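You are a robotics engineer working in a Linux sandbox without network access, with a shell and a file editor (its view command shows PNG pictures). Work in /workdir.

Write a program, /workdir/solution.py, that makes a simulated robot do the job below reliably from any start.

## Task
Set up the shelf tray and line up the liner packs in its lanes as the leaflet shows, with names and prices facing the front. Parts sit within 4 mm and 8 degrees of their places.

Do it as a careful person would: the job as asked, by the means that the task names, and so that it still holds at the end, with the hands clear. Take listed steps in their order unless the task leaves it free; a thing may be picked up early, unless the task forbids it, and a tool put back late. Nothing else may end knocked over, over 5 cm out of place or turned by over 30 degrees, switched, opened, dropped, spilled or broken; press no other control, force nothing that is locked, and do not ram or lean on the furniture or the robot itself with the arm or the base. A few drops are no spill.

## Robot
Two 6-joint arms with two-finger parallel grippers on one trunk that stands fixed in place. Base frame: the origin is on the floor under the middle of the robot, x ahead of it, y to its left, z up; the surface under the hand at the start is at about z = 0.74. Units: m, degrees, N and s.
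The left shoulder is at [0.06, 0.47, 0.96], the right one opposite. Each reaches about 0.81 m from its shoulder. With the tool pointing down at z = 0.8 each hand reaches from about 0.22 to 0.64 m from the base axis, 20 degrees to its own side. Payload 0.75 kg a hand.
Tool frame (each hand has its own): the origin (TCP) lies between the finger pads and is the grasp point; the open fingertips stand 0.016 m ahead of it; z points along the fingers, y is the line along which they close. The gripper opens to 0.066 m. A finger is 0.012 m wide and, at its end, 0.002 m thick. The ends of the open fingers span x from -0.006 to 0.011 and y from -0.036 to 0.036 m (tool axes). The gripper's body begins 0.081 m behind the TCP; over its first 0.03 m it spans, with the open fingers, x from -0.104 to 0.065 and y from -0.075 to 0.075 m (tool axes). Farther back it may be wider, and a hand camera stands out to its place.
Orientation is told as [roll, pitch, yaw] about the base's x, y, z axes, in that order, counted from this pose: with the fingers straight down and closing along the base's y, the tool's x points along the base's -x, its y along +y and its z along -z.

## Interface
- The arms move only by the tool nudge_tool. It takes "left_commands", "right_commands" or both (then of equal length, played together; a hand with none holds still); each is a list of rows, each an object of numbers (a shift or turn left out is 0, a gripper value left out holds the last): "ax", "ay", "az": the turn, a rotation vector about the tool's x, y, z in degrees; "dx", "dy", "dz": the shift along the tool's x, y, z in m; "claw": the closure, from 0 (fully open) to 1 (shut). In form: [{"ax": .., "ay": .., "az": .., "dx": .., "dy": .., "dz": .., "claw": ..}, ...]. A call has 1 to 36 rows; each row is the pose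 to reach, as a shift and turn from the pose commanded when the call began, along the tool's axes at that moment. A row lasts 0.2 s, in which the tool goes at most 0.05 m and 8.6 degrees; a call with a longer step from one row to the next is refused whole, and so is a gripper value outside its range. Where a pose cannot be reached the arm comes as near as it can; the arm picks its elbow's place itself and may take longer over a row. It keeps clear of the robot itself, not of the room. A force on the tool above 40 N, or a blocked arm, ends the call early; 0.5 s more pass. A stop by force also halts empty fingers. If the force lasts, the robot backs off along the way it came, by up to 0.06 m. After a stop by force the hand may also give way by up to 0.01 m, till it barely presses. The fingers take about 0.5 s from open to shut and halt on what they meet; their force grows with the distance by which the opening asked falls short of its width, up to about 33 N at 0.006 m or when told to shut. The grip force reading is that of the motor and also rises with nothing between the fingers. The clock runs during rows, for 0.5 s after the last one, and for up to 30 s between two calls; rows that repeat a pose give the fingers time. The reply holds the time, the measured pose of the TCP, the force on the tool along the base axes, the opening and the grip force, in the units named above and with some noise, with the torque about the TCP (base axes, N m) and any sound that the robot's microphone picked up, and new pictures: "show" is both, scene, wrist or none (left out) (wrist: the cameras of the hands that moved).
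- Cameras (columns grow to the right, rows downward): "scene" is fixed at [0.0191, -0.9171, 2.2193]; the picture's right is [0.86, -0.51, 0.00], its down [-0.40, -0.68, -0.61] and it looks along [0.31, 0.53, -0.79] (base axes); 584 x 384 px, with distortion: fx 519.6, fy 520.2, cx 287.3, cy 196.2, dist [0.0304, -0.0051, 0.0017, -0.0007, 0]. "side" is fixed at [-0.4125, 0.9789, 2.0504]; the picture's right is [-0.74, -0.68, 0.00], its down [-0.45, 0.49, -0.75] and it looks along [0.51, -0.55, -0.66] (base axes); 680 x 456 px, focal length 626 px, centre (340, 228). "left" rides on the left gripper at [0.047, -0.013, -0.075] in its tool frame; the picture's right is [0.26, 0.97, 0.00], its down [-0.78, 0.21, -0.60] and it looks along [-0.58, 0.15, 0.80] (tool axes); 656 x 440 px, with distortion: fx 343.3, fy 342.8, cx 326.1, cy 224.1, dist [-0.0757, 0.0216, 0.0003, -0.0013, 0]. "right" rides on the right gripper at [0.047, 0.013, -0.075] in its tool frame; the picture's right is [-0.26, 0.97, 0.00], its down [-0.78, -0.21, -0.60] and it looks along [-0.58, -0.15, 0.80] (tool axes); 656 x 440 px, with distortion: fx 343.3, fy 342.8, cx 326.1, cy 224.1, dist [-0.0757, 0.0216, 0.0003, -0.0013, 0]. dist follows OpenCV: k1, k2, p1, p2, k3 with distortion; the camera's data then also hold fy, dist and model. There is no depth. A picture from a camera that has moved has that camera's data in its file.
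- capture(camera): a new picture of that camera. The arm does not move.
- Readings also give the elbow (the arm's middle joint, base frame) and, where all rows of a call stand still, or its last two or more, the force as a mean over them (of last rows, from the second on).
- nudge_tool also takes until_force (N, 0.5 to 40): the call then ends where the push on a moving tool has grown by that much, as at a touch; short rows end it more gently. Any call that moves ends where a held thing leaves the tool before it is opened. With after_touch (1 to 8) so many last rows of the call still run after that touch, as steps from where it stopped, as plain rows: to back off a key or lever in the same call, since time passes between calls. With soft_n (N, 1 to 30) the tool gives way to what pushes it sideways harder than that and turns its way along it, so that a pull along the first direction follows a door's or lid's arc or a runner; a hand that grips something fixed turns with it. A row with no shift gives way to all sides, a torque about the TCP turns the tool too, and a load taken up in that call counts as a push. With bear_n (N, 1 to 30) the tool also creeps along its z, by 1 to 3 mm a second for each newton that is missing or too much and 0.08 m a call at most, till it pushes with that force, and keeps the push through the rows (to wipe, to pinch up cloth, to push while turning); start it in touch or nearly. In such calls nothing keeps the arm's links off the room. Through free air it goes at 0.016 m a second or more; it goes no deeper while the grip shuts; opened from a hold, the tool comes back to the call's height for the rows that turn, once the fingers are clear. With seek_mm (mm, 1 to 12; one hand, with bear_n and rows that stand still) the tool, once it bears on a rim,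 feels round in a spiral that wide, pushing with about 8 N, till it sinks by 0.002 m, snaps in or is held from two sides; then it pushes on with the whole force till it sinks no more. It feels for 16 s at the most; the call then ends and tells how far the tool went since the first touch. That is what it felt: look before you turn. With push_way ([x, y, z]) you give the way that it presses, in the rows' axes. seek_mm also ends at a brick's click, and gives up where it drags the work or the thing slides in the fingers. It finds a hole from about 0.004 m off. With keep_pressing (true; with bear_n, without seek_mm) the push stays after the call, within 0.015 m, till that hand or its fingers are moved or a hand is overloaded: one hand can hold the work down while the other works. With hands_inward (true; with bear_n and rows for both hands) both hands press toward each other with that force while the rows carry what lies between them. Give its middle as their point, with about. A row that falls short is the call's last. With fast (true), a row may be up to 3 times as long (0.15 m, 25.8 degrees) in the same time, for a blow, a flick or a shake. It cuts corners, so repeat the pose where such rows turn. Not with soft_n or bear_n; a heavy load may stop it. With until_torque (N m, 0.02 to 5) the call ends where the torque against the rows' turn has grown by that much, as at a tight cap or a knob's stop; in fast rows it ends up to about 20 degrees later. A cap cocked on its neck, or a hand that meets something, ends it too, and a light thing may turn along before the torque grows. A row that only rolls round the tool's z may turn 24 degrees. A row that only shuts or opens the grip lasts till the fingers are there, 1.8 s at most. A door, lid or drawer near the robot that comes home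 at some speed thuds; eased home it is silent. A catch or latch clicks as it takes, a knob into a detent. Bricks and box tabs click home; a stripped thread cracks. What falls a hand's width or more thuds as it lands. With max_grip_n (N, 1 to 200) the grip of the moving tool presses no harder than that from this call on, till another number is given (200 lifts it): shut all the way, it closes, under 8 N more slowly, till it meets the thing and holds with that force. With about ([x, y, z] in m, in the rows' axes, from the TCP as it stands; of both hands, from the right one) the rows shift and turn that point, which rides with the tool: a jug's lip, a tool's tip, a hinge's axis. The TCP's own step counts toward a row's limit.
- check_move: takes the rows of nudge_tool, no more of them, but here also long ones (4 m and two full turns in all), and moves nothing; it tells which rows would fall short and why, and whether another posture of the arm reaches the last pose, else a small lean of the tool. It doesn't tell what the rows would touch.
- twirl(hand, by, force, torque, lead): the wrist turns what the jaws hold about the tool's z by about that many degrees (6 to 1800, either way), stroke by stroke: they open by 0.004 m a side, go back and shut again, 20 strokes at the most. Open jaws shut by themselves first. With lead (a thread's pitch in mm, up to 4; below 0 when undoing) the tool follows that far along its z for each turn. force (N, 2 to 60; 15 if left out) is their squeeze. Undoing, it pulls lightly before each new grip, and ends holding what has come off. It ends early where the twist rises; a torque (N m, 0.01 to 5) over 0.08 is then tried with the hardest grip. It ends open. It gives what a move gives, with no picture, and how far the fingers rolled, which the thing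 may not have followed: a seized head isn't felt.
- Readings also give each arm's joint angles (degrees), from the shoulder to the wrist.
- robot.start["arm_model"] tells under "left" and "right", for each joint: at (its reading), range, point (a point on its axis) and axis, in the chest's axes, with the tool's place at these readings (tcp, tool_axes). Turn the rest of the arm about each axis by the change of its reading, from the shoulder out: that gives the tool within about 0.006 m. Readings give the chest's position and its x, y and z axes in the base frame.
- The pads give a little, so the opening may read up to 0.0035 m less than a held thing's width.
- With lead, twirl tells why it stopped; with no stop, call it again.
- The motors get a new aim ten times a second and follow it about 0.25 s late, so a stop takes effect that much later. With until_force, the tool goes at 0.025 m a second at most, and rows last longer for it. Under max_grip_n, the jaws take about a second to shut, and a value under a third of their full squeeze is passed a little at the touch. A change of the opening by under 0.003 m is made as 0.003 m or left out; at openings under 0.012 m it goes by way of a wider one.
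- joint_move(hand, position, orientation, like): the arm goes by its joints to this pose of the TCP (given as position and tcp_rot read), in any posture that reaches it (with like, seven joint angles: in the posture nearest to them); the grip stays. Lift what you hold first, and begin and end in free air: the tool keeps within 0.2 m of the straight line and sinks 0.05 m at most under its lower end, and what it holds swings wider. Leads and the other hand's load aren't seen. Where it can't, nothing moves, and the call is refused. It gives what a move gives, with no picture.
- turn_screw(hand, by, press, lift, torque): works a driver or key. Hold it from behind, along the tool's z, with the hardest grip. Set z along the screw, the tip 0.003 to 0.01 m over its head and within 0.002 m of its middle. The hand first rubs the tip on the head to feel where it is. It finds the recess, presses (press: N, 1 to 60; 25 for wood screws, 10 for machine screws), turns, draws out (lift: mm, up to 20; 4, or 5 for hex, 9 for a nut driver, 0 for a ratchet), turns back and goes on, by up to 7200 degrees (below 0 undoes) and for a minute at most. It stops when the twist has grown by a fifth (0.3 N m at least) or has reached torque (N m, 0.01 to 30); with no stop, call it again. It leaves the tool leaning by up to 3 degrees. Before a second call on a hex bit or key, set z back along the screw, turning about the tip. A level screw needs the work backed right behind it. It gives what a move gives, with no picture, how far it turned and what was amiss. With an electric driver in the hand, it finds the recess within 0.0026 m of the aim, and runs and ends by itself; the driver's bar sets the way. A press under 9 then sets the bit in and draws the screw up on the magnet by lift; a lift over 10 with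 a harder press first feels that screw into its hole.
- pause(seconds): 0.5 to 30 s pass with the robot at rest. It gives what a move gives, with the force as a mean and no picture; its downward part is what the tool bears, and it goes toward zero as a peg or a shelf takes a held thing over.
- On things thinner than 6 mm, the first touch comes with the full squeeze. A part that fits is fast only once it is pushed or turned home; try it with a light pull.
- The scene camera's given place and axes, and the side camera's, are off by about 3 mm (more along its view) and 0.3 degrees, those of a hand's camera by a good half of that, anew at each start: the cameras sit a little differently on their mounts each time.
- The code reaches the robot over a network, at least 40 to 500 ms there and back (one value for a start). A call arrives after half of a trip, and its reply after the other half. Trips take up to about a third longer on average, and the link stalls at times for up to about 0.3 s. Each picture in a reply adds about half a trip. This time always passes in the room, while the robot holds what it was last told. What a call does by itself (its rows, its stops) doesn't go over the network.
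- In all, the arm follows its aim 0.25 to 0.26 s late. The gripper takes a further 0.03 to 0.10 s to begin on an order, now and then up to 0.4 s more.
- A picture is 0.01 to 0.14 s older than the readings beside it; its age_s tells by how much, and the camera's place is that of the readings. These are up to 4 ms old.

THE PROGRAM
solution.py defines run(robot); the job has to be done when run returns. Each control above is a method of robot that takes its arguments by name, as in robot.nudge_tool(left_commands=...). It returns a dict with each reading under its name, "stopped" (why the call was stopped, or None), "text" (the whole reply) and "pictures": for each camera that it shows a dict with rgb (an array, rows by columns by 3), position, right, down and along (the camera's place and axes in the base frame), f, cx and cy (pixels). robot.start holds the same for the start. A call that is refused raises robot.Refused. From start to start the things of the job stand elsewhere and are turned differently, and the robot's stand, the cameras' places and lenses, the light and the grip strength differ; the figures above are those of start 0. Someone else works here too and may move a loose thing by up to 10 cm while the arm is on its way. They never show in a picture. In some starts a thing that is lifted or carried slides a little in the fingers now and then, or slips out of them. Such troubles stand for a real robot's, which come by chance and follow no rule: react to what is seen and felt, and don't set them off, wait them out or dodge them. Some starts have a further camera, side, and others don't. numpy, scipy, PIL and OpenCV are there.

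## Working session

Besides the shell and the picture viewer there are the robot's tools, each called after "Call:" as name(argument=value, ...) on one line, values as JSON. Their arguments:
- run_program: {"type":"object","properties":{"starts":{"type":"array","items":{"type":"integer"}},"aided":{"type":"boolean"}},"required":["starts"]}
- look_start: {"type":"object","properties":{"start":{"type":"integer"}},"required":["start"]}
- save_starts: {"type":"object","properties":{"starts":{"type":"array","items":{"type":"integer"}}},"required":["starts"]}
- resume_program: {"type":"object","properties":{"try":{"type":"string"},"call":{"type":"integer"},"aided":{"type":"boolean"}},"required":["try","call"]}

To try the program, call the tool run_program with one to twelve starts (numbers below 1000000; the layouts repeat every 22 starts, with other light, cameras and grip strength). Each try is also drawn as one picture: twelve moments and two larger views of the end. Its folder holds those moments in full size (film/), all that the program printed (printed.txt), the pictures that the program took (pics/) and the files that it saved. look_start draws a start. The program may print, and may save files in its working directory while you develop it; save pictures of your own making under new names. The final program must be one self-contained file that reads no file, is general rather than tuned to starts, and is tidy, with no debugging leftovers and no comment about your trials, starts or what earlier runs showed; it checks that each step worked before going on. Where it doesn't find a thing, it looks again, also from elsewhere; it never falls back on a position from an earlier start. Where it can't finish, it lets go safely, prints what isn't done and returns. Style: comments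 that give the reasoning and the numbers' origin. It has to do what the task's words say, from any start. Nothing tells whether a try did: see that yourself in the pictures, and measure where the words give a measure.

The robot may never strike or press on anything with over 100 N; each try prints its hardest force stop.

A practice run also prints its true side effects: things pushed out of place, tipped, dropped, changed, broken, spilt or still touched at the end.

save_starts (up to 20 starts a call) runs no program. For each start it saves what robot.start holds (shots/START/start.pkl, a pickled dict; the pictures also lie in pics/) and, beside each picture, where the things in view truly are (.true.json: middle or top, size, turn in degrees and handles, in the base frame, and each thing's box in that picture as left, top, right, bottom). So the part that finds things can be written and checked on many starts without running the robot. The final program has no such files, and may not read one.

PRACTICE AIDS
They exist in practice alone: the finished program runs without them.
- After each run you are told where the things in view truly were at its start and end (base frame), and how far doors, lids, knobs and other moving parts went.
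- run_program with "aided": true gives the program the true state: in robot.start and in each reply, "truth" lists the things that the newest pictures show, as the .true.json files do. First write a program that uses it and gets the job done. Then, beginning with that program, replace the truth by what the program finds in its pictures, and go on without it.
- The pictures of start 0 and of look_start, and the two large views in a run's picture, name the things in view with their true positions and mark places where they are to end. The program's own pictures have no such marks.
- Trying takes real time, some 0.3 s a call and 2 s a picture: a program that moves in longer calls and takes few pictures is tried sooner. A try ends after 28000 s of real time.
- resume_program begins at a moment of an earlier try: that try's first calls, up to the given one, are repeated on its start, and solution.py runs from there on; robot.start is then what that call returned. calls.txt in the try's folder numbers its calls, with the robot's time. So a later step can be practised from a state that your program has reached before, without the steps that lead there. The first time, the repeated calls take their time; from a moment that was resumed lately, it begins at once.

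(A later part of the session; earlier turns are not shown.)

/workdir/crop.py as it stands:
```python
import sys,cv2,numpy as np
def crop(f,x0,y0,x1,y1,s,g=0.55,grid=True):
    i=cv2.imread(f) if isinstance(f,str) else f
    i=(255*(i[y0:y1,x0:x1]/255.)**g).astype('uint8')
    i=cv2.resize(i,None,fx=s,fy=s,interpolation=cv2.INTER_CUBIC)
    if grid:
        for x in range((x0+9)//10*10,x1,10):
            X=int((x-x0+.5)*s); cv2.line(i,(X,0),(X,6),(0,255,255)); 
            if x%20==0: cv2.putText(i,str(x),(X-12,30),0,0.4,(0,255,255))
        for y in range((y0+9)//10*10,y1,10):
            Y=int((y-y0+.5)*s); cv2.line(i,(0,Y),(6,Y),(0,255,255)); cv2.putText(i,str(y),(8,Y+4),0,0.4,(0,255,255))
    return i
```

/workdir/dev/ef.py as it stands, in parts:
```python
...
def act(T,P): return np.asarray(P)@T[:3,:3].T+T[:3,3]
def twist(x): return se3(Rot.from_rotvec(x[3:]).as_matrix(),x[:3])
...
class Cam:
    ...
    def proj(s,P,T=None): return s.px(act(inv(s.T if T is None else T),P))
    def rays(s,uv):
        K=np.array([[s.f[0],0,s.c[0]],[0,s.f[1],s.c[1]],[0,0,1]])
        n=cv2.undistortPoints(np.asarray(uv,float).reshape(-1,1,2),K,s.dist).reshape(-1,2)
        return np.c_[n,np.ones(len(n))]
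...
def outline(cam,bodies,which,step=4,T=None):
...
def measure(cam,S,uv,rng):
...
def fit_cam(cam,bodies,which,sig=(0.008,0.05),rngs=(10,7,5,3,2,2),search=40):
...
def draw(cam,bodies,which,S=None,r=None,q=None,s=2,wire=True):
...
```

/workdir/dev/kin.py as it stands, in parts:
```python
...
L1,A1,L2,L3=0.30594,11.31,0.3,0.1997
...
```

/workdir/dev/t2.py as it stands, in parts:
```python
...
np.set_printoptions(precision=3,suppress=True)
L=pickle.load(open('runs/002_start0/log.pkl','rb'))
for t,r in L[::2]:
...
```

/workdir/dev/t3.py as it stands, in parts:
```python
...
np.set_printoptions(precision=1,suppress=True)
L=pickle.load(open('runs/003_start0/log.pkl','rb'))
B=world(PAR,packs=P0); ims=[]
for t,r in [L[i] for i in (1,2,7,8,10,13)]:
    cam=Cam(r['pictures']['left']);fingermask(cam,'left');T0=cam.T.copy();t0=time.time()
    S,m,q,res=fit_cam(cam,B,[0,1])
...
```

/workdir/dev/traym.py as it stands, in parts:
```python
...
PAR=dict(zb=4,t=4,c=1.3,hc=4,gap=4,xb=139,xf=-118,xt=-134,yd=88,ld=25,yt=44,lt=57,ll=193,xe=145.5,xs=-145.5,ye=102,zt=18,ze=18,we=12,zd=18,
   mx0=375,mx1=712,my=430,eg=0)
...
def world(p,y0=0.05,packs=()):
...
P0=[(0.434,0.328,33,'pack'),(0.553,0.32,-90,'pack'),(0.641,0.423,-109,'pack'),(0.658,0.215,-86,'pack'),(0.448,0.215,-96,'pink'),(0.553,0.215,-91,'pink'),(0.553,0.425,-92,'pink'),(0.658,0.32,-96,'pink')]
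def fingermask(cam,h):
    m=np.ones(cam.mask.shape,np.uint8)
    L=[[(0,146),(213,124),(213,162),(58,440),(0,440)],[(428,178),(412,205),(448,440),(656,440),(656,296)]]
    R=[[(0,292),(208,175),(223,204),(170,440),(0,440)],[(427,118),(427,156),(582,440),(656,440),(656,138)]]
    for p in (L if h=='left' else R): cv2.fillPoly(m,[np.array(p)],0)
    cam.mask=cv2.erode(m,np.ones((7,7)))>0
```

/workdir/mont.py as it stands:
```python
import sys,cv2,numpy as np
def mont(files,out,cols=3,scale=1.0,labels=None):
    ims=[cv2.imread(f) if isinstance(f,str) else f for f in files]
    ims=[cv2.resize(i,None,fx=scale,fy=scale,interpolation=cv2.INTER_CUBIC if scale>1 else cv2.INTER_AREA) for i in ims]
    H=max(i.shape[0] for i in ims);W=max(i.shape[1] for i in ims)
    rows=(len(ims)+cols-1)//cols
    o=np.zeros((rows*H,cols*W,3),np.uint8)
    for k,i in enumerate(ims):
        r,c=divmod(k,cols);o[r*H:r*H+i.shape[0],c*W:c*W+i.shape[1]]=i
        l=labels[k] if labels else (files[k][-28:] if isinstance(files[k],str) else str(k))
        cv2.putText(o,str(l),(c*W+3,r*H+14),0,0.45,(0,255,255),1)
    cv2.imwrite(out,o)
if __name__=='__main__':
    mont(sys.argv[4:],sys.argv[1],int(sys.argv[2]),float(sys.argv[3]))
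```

View /workdir/v/m.png

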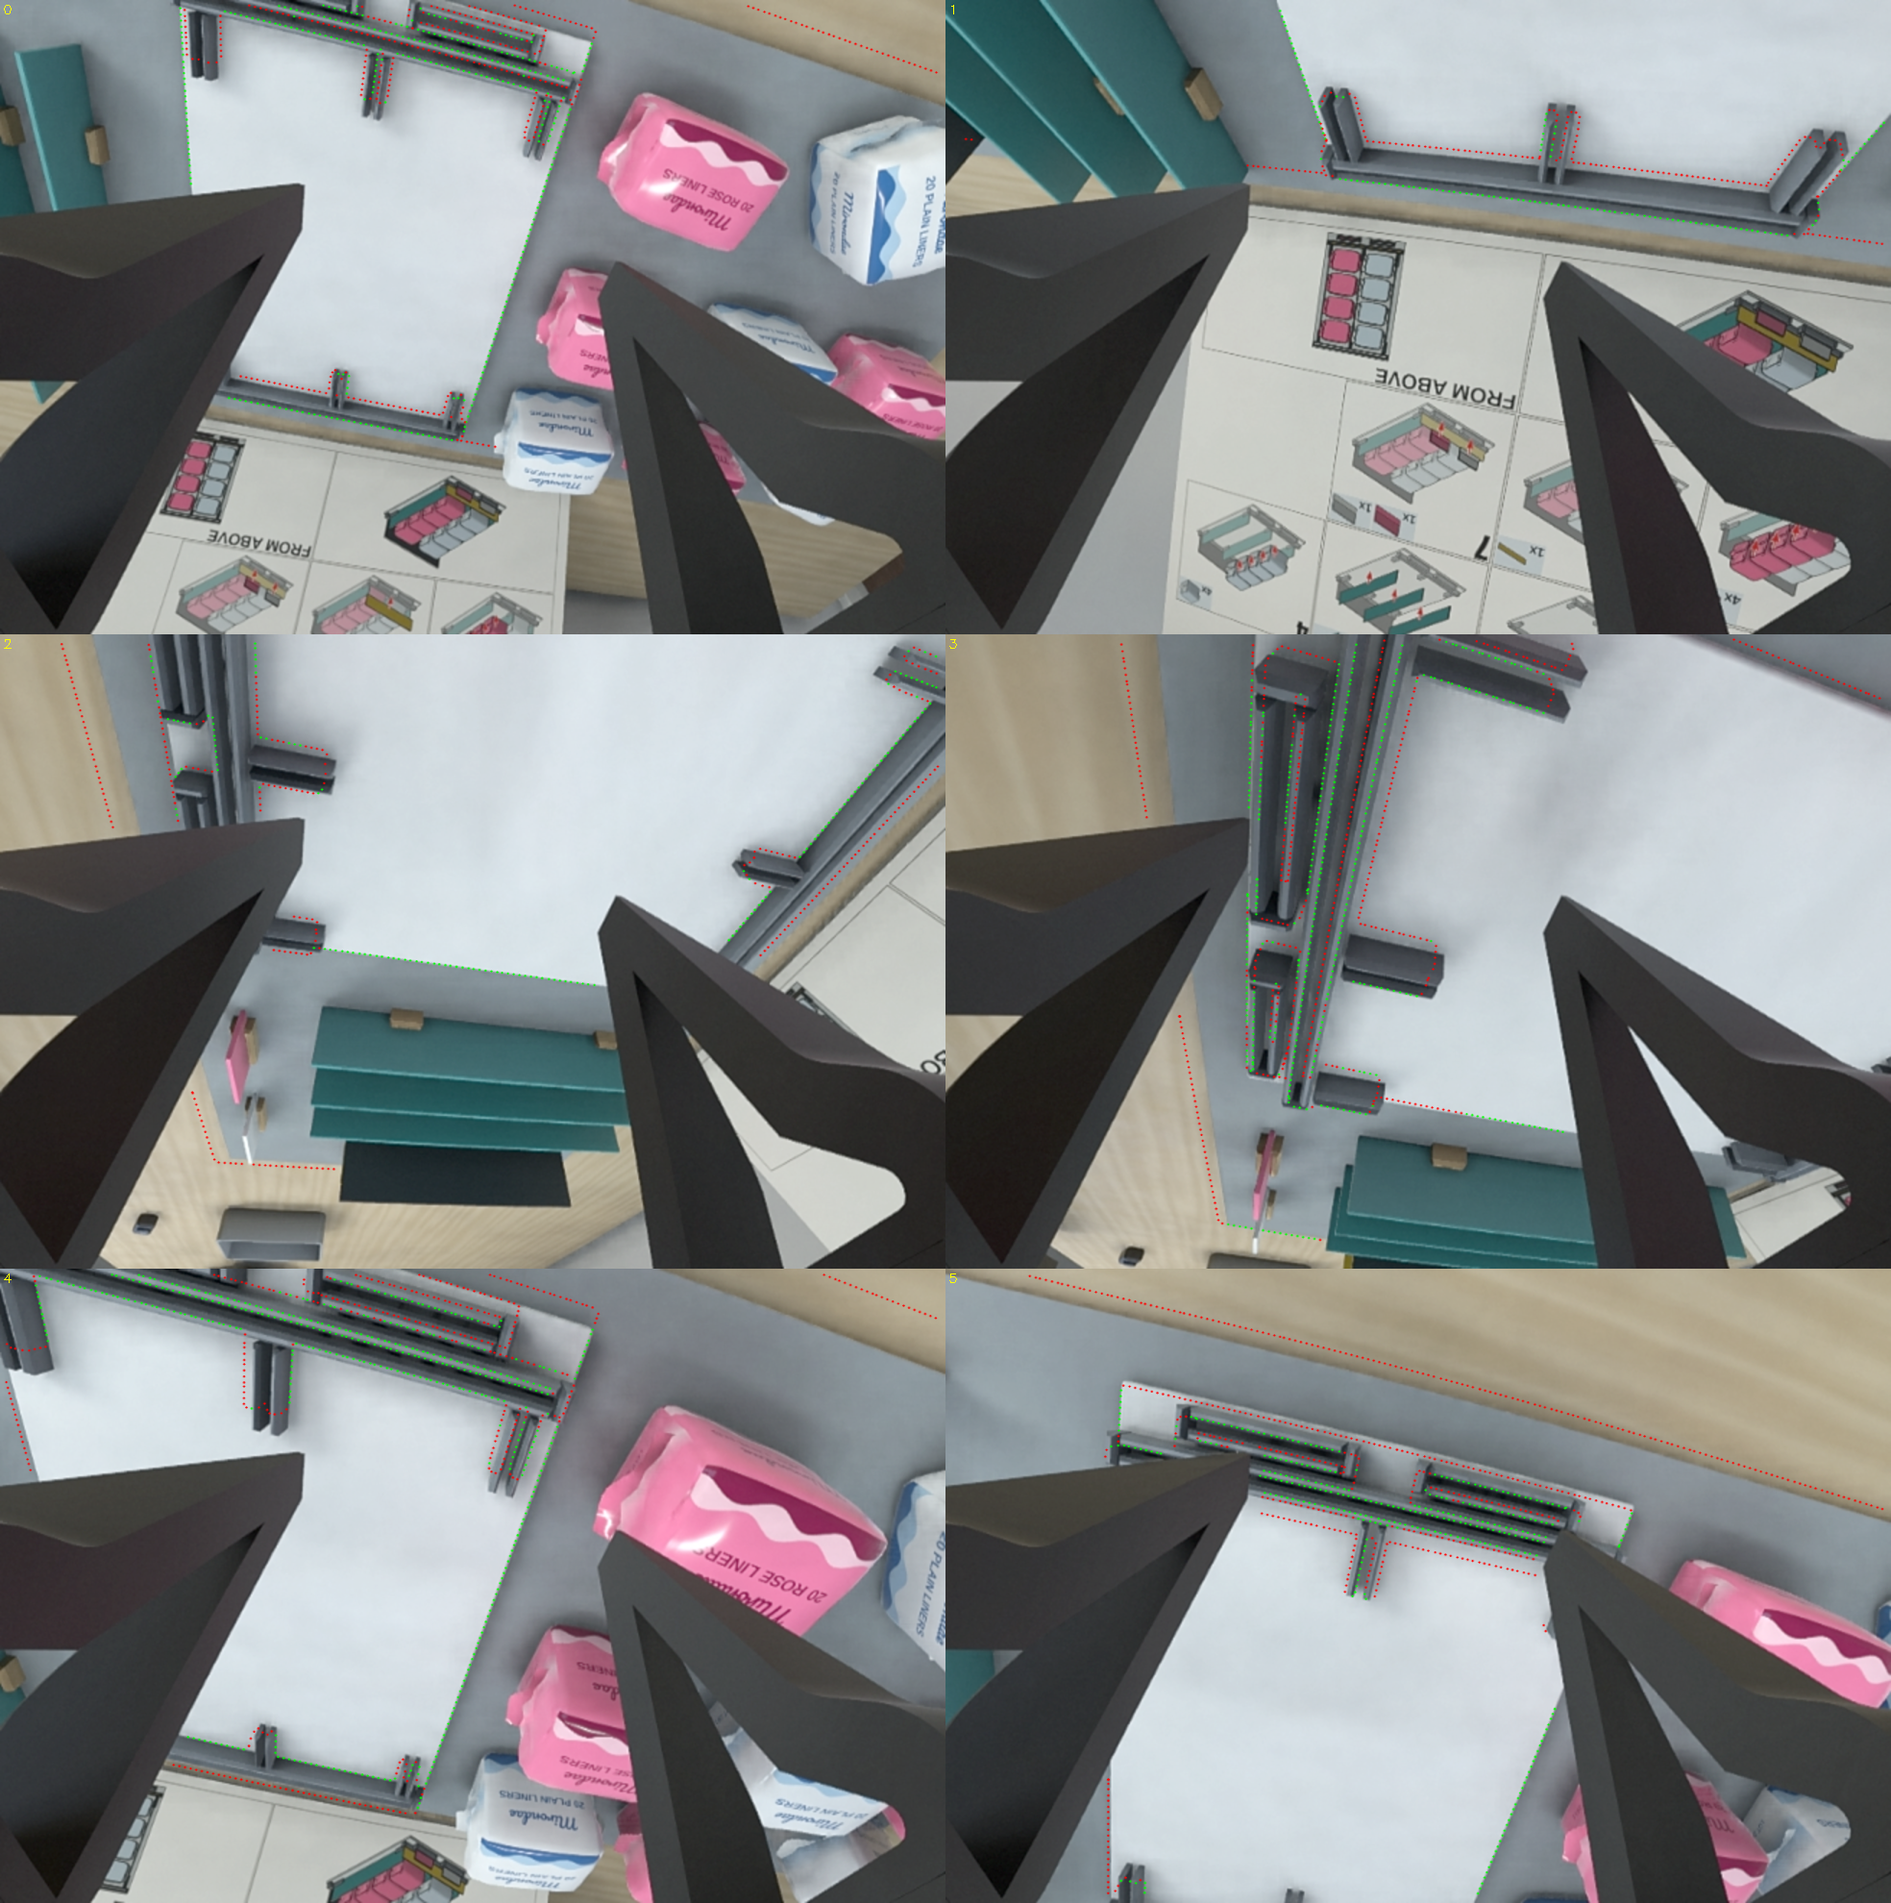

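```bash
cd /workdir; cat > dev/ba.py <<'E'
import sys; sys.path[:0]=['dev','.']
from traym import *
from mont import mont
import pickle,time
np.set_printoptions(precision=1,suppress=True,linewidth=200)
L=pickle.load(open('runs/003_start0/log.pkl','rb'));L2=pickle.load(open('runs/002_start0/log.pkl','rb'))
p=dict(PAR); p.update(t=3,c=1,gap=4,xb=140.5,xf=-116,xt=-132,ld=26,we=10,mx0=383,mx1=722,yd=89,ll=193,zb=4)
cams=[]
for (t,r),h in [(L[i],'left') for i in (1,2,4,5,6,7,8,9,10,11,12,13,14)]+[(L2[i],'left') for i in (8,9,10)]+[(L2[-1],'right')]:
    cam=Cam(r['pictures'][h]);fingermask(cam,h);cam.T0=cam.T.copy();cams.append(cam)
B=world(p,packs=P0)
for c in cams: fit_cam(c,B,[0,3],rngs=(10,7,5),sig=(0.004,0.04))
keys=list(p); p0=dict(p)
for rng in (9,7,6,5,4,3,3,2,2,2):
    B=world(p,packs=P0); dB=[]
    for k in keys:
        pp=dict(p);pp[k]+=0.01;dB.append(world(pp,packs=()))
    nk=len(keys);N=nk+6*len(cams);H=np.zeros((N,N));g=np.zeros(N);st=[]
    for ci,c in enumerate(cams):
        S=outline(c,B,[0,1,3]);m,q=measure(c,S,S['uv'],rng)
        f=lambda P,T:((c.proj(P,T)-m)*S['n']).sum(1)
        r=f(S['P'],c.T);J=np.zeros((len(r),N))
        for j,e in enumerate(np.eye(6)): J[:,nk+6*ci+j]=(f(S['P'],c.T@twist(1e-5*e))-r)/1e-5
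        for j,b in enumerate(dB):
            P=S['P'].copy()
            for i in(0,1):
                mm=S['b']==i;e=S['e'][mm];sh=b[i][0];P[mm]=act(b[i][1],sh.a[e]+S['u'][mm,None]*(sh.b[e]-sh.a[e]))
            J[:,j]=(f(P,c.T)-r)/0.01
        w=q/(1+(r/(0.4*rng))**2)**2/(0.5*rng)**2
        H+=J.T@(J*w[:,None]);g+=J.T@(w*r);st.append(np.mean((abs(r)<0.7)&(q>.3)))
        i=nk+6*ci;H[i:i+6,i:i+6]+=np.diag([1/0.004**2]*3+[1/0.04**2]*3)
    for j,k in enumerate(keys): H[j,j]+=0.3
    for terms,val in [({'xe':1,'xs':-1},291),({'xe':1,'xs':1},0),({'zt':1},18)]:
        a=np.zeros(N)
        for k,v in terms.items(): a[keys.index(k)]=v
        r=sum(p[k]*v for k,v in terms.items())-val; H+=np.outer(a,a)*30;g+=a*r*30
    dx=-np.linalg.solve(H,g)
    for j,k in enumerate(keys):p[k]+=dx[j]
    for ci,c in enumerate(cams): c.T=c.T@twist(dx[nk+6*ci:nk+6*ci+6])
    print(rng,np.array(st)*100)
print({k:round(float(v),2) for k,v in p.items()})
B=world(p,packs=P0);ims=[]
for c in cams:
    print((c.T[:3,3]-c.T0[:3,3])*1000,Rot.from_matrix(c.T[:3,:3]@c.T0[:3,:3].T).as_rotvec(degrees=True))
for i in (2,5,7,9,12,16):
    c=cams[i];S=outline(c,B,[0,1,3]);m,q=measure(c,S,S['uv'],2);ims.append(draw(c,B,None,S,((S['uv']-m)*S['n']).sum(1),q))
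mont(ims,'v/m.png',2,0.7)
pickle.dump((p,[c.T for c in cams]),open('dev/ba.pkl','wb'))
E
python3 dev/ba.py
```

```text
9 [37.9 33.3 51.7 63.6 40.6 42.4 28.1 40.1 39.  32.8 25.1 25.9 29.8 31.3 25.4 37.8 24.4]
7 [36.5 37.1 45.7 50.4 28.1 44.6 27.1 45.8 40.7 27.9 28.2 33.7 31.1 36.1 23.3 39.8 20.9]
6 [38.9 54.4 42.5 49.8 32.8 53.8 26.1 49.5 42.4 30.4 33.9 28.9 30.1 39.8 22.2 42.2 22. ]
5 [40.2 42.3 42.8 51.1 32.3 55.2 27.8 52.  43.1 31.7 36.9 28.6 31.4 43.5 22.8 44.3 24.8]
4 [42.5 58.9 44.2 56.8 39.5 62.4 29.6 52.9 45.8 33.8 38.6 29.8 34.2 43.8 26.  46.  25.3]
3 [45.3 68.  46.9 59.  57.1 64.3 32.2 52.4 48.3 34.2 39.6 34.7 38.4 45.6 25.9 48.2 26.1]
3 [46.2 73.1 45.6 61.6 71.3 68.9 33.8 52.4 49.6 34.1 38.3 36.2 40.3 44.7 26.7 48.2 25.1]
2 [47.  76.5 46.3 60.8 68.6 70.3 35.1 52.5 50.5 35.4 39.8 38.3 42.4 45.4 27.5 48.6 24.4]
2 [47.7 77.  46.5 60.  64.4 71.  36.1 51.4 51.7 34.3 39.5 37.8 43.7 47.1 29.3 50.  24.5]
2 [48.8 76.9 47.5 62.6 50.5 70.  35.9 53.3 52.6 35.3 38.4 38.5 43.5 48.  30.  49.6 26. ]
{'zb': 5.77, 't': 3.58, 'c': 1.77, 'hc': 3.88, 'gap': 3.64, 'xb': 139.04, 'xf': -117.43, 'xt': -132.63, 'yd': 88.16, 'ld': 26.6, 'yt': 43.57, 'lt': 58.26, 'll': 193.17, 'xe': 145.5, 'xs': -145.47, 'ye': 100.88, 'zt': 17.92, 'ze': 18.0, 'we': 10.72, 'zd': 16.21, 'mx0': 383.41, 'mx1': 718.39, 'my': 428.56, 'eg': -0.99}
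[7.1 6.7 3. ] [-2.5  2.1 -1.2]
[-0.9  7.3 -2.1] [-1.5 -0.1 -1.6]
[12.9  1.9  5.9] [-1.3  6.   1.6]
[-6.1  5.5  0.2] [-1.3  0.6 -0.3]
[3.6 6.3 0.4] [-1.1 -1.2  0.4]
[4.5 7.  1.5] [-1.9  0.9 -0.8]
[ 2.9 -1.  -7. ] [-2.7  0.6 -0.1]
[ 0.4  4.4 -2.4] [-2.1 -0.3  0.3]
[2.7 4.8 2. ] [-2.3  1.2 -0.6]
[-4.1 -1.1  8.5] [-0.7  2.4  0.9]
[-0.4  4.1  2.1] [-0.8  1.5  0.2]
[-2.3  2.6  4.6] [-2.1  1.3 -0.9]
[ 3.4 -0.1  4.1] [-1.1  1.6 -0.4]
[2.  3.  3.4] [-1.7  1.4 -0.6]
[-5.1 -1.8  4.2] [-0.2  2.2  0.5]
[-3.3  4.9 -7.4] [-1.6  1.1 -0.7]
[ 2.6  5.2 -0.7] [ 1.  -4.6  3.4]
```

View /workdir/v/m.png

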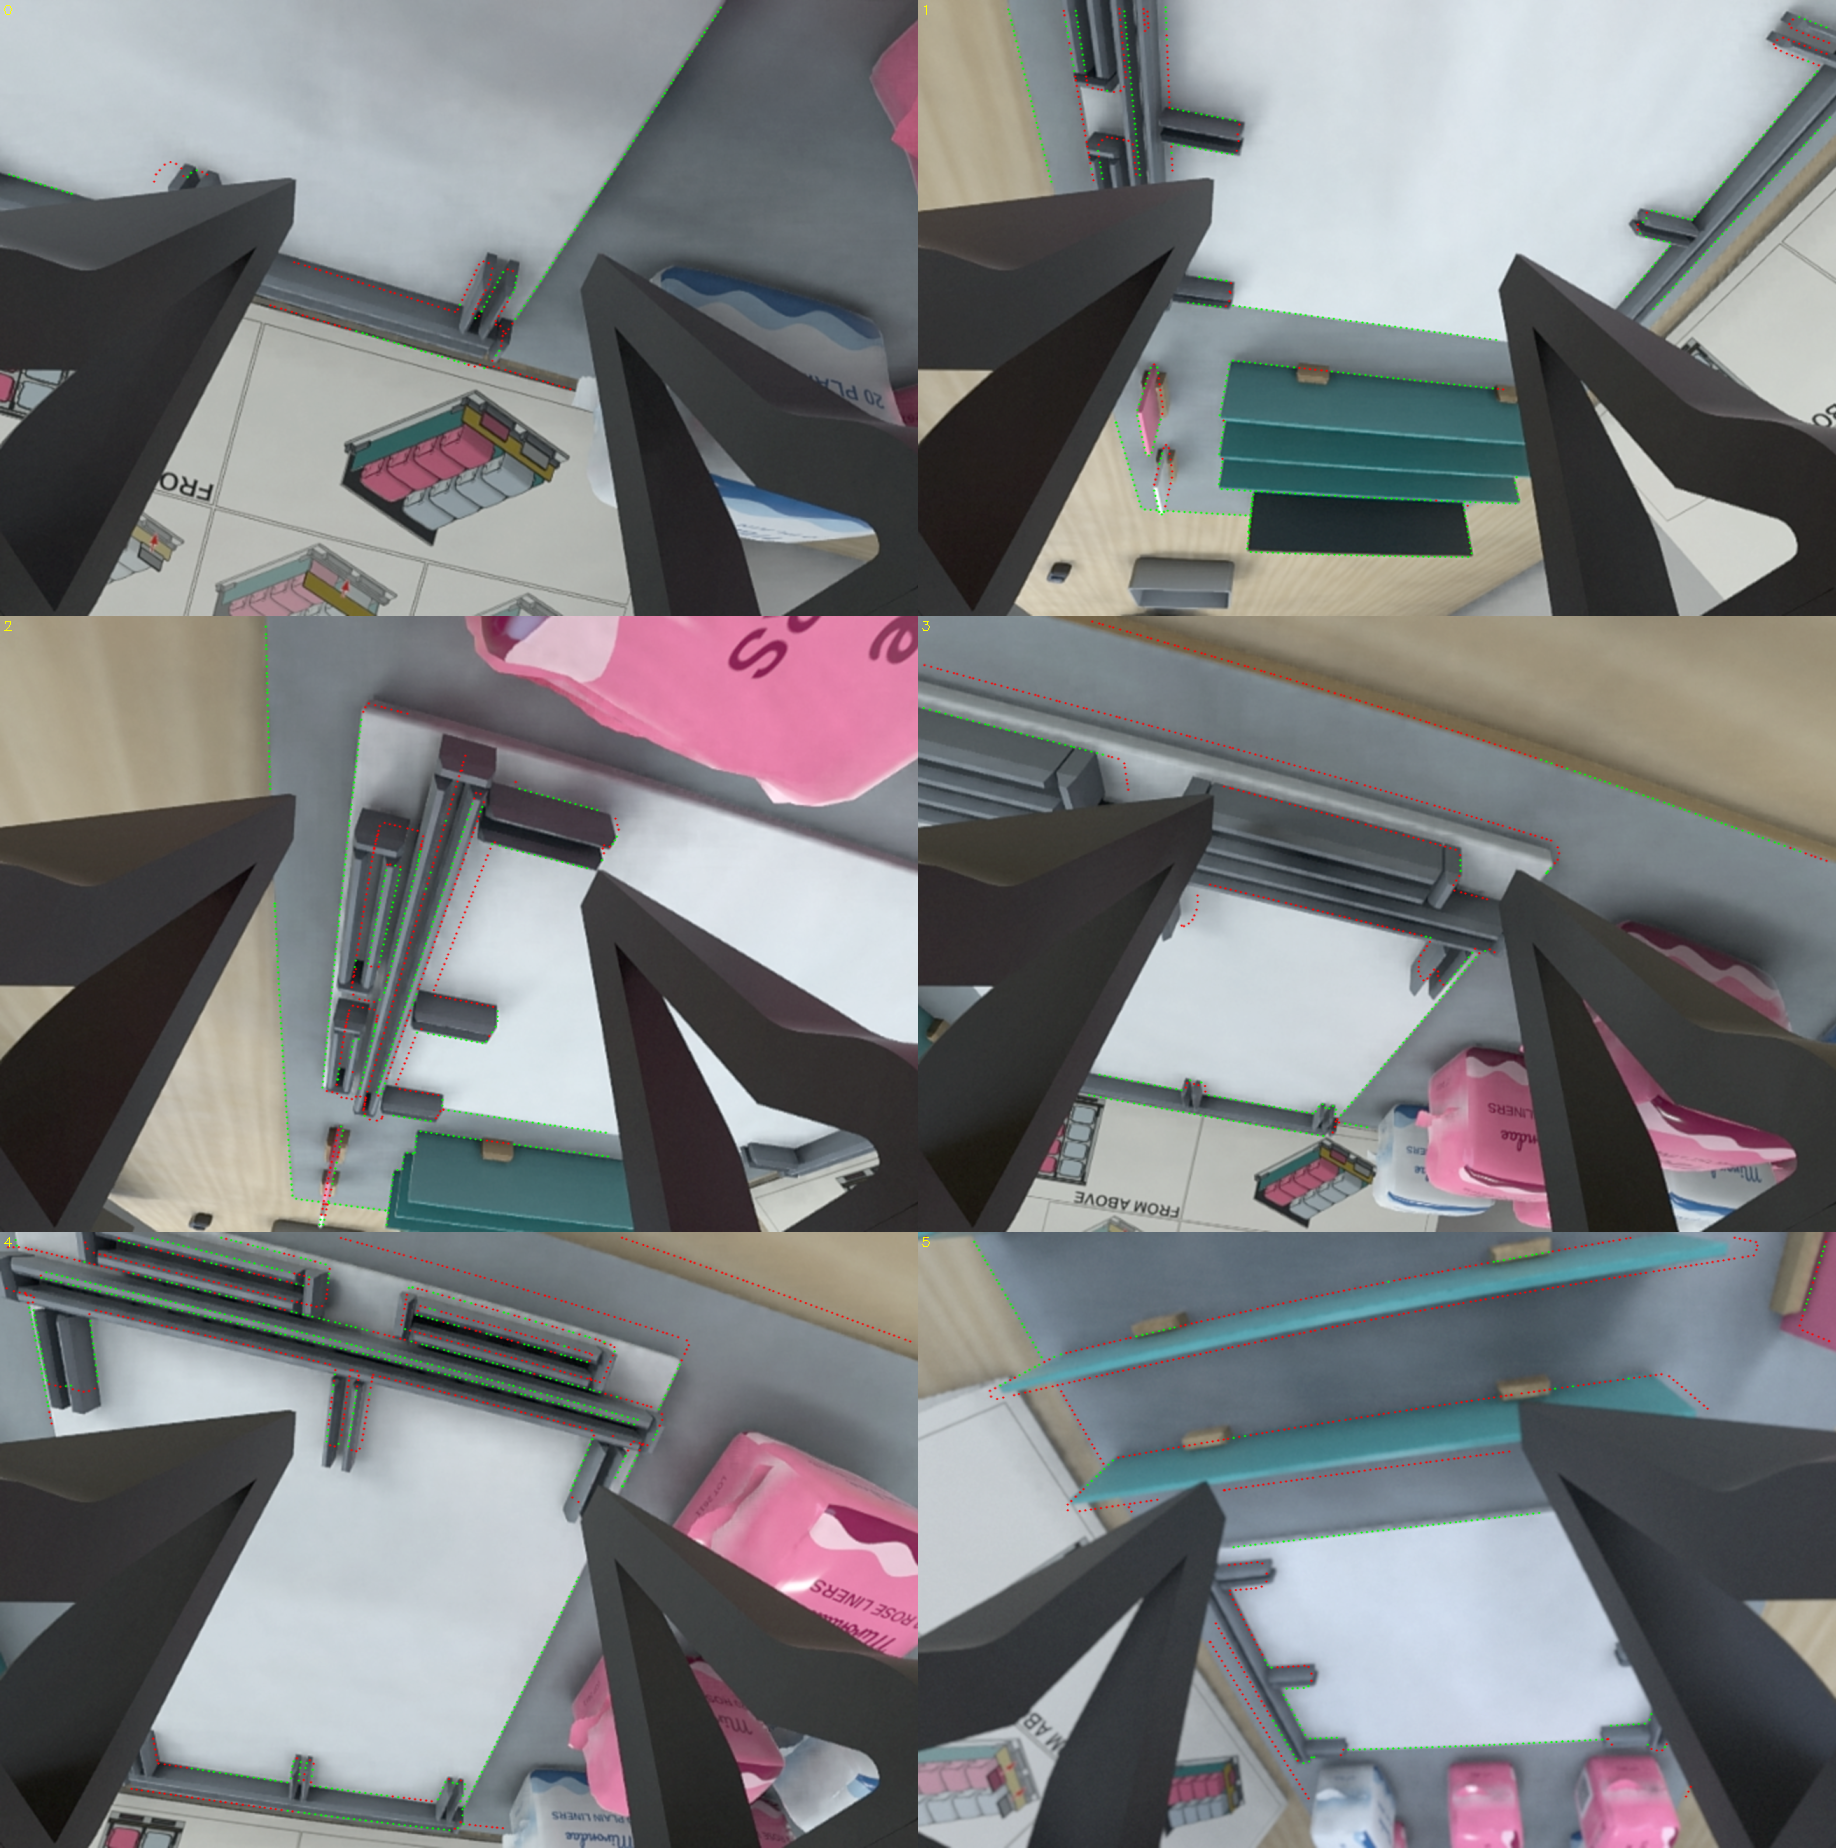

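```bash
cd /workdir; python3 -c "
from crop import *
from mont import mont
P='runs/003_start0/pics/'
a=crop(P+'020_left.png',200,30,510,215,6)
b=crop(P+'013_left.png',220,50,450,370,4)
c=crop(P+'003_left.png',250,50,640,175,4.7)
o=np.zeros((a.shape[0]+c.shape[0],1860,3),'uint8');o[:a.shape[0],:a.shape[1]]=a;o[a.shape[0]:,:c.shape[1]]=c
cv2.imwrite('v/m.png',o);cv2.imwrite('v/m2.png',b)"
```

```text
(no output)
```

View /workdir/v/m.png

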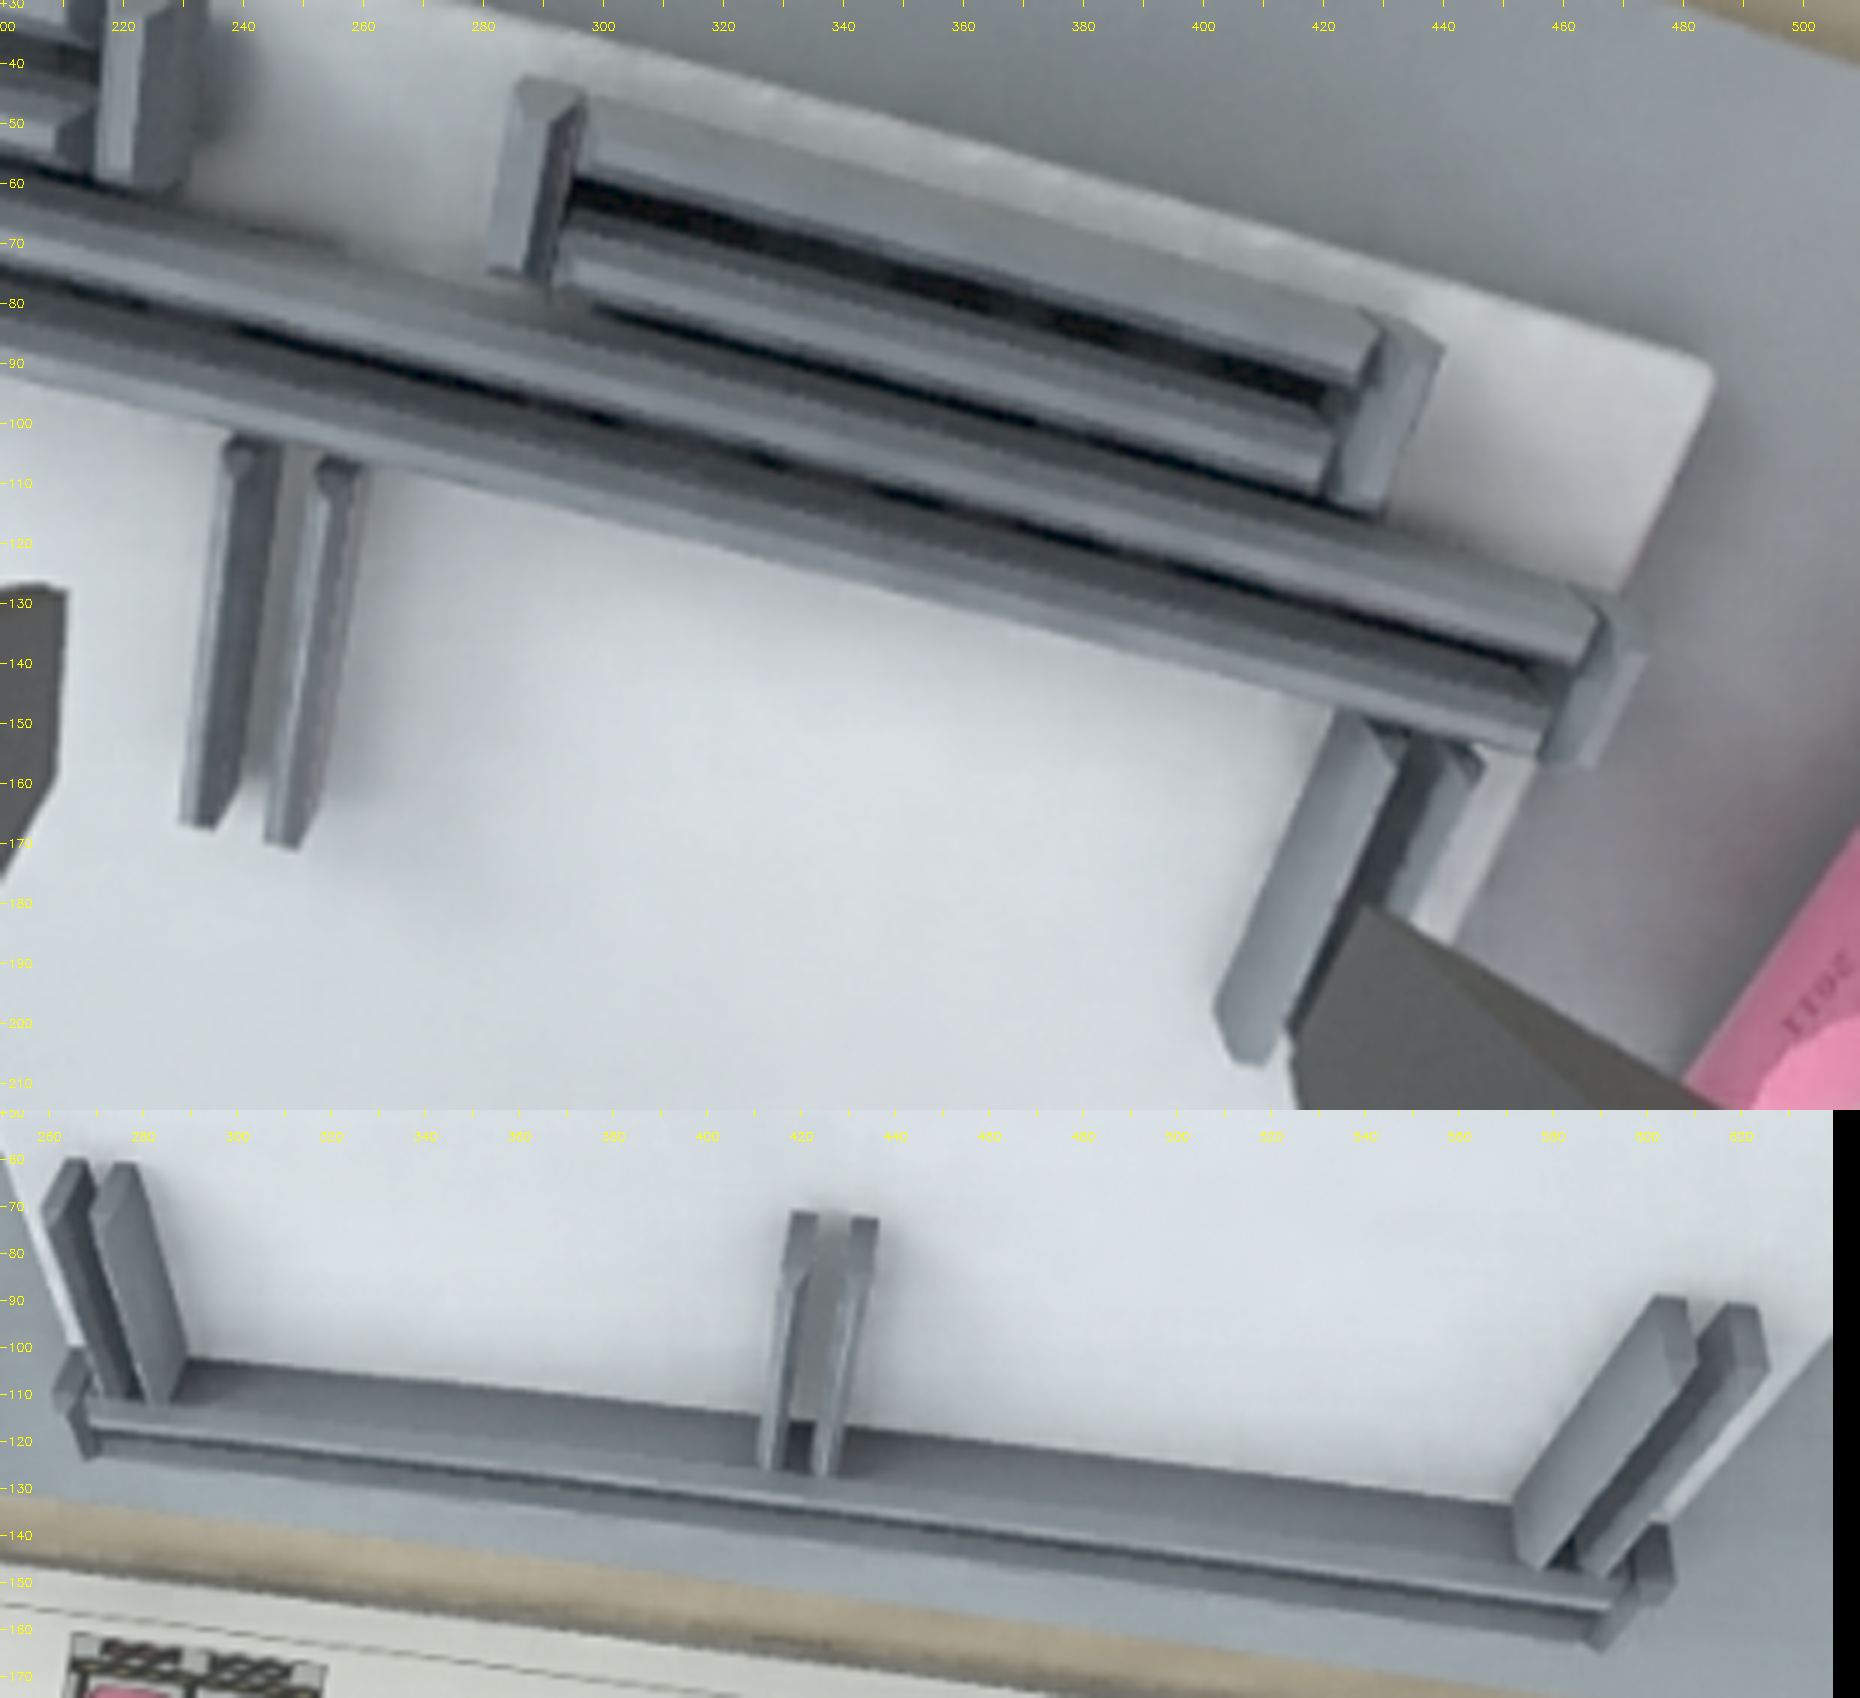

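View /workdir/v/m2.png

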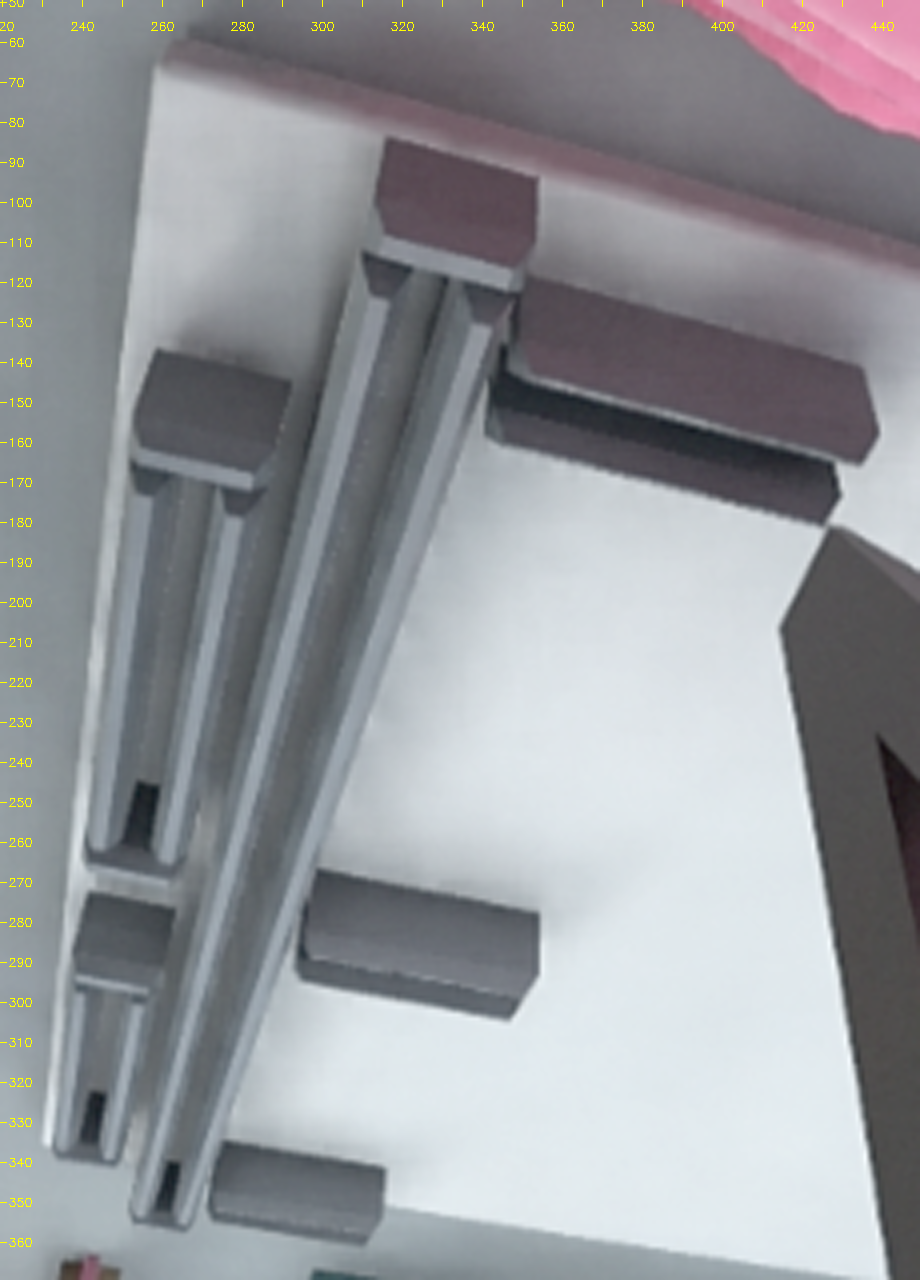

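```bash
cd /workdir; cat > dev/t4.py <<'E'
import sys; sys.path[:0]=['dev','.']
from traym import *
import pickle
np.set_printoptions(precision=1,suppress=True,linewidth=200)
L=pickle.load(open('runs/003_start0/log.pkl','rb'));p,Ts=pickle.load(open('dev/ba.pkl','rb'))
def bp(i,k,pts,z):
    c=Cam(L[i][1]['pictures']['left']);T=Ts[k];d=c.rays(pts)@T[:3,:3].T
    print(((T[:3,3]+d*((z-T[2,3])/d[:,2])[:,None])[:,:2]-[.55,.05])*1000)
pts=np.array([(386,138),(538,177),(156,350),(292,382),(525,276),(862,367),(316,869),(540,912),(90,892),(175,908),(224,1141),(386,1168),(157,66),(42,1143)])/4+[220-.5,50-.5]
bp(9,7,pts,0.753)
pts=np.array([(370,298),(392,304),(472,321),(492,326),(142,495),(157,498),(222,514),(242,517)])/4+[220-.5,50-.5]
bp(9,7,pts,0.766)
pts=(np.array([(66,1158),(88,1160),(112,1162),(133,1164),(792,1212),(817,1213),(852,1217),(879,1219),(1655,1295),(1686,1298),(1727,1302),(1757,1304),(188,1357),(1510,1504),(1650,1523),(1670,1524)])-[0,1110])/4.7+[250-.5,50-.5]
bp(2,1,pts,0.753)
E
python3 dev/t4.py
```

```text
[[-128.5  100.9]
 [-116.9  101.1]
 [-142.9   77.4]
 [-131.2   77.5]
 [-115.3   92.8]
 [ -86.2   92.9]
 [-115.2    5.8]
 [ -85.8    5.7]
 [-142.5   -9.5]
 [-131.2   -9.5]
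 [-114.5  -82.7]
 [ -85.3  -83.2]
 [-145.5  101.8]
 [-145.5  -97. ]]
[[-127.4   95.7]
 [-125.8   95.7]
 [-120.1   95.9]
 [-118.6   96. ]
 [-141.    72.8]
 [-139.8   72.9]
 [-134.5   72.7]
 [-132.9   72.9]]
[[102.5 -92.8]
 [102.6 -89.9]
 [102.7 -86.7]
 [102.8 -83.9]
 [103.   -4.5]
 [102.8  -1.8]
 [103.    2. ]
 [102.9   5. ]
 [103.   83.4]
 [103.   86.3]
 [102.9  90.1]
 [102.8  92.8]
 [134.5 -84.2]
 [134.6  83.8]
 [134.8  99.3]
 [134.6 101.4]]
```

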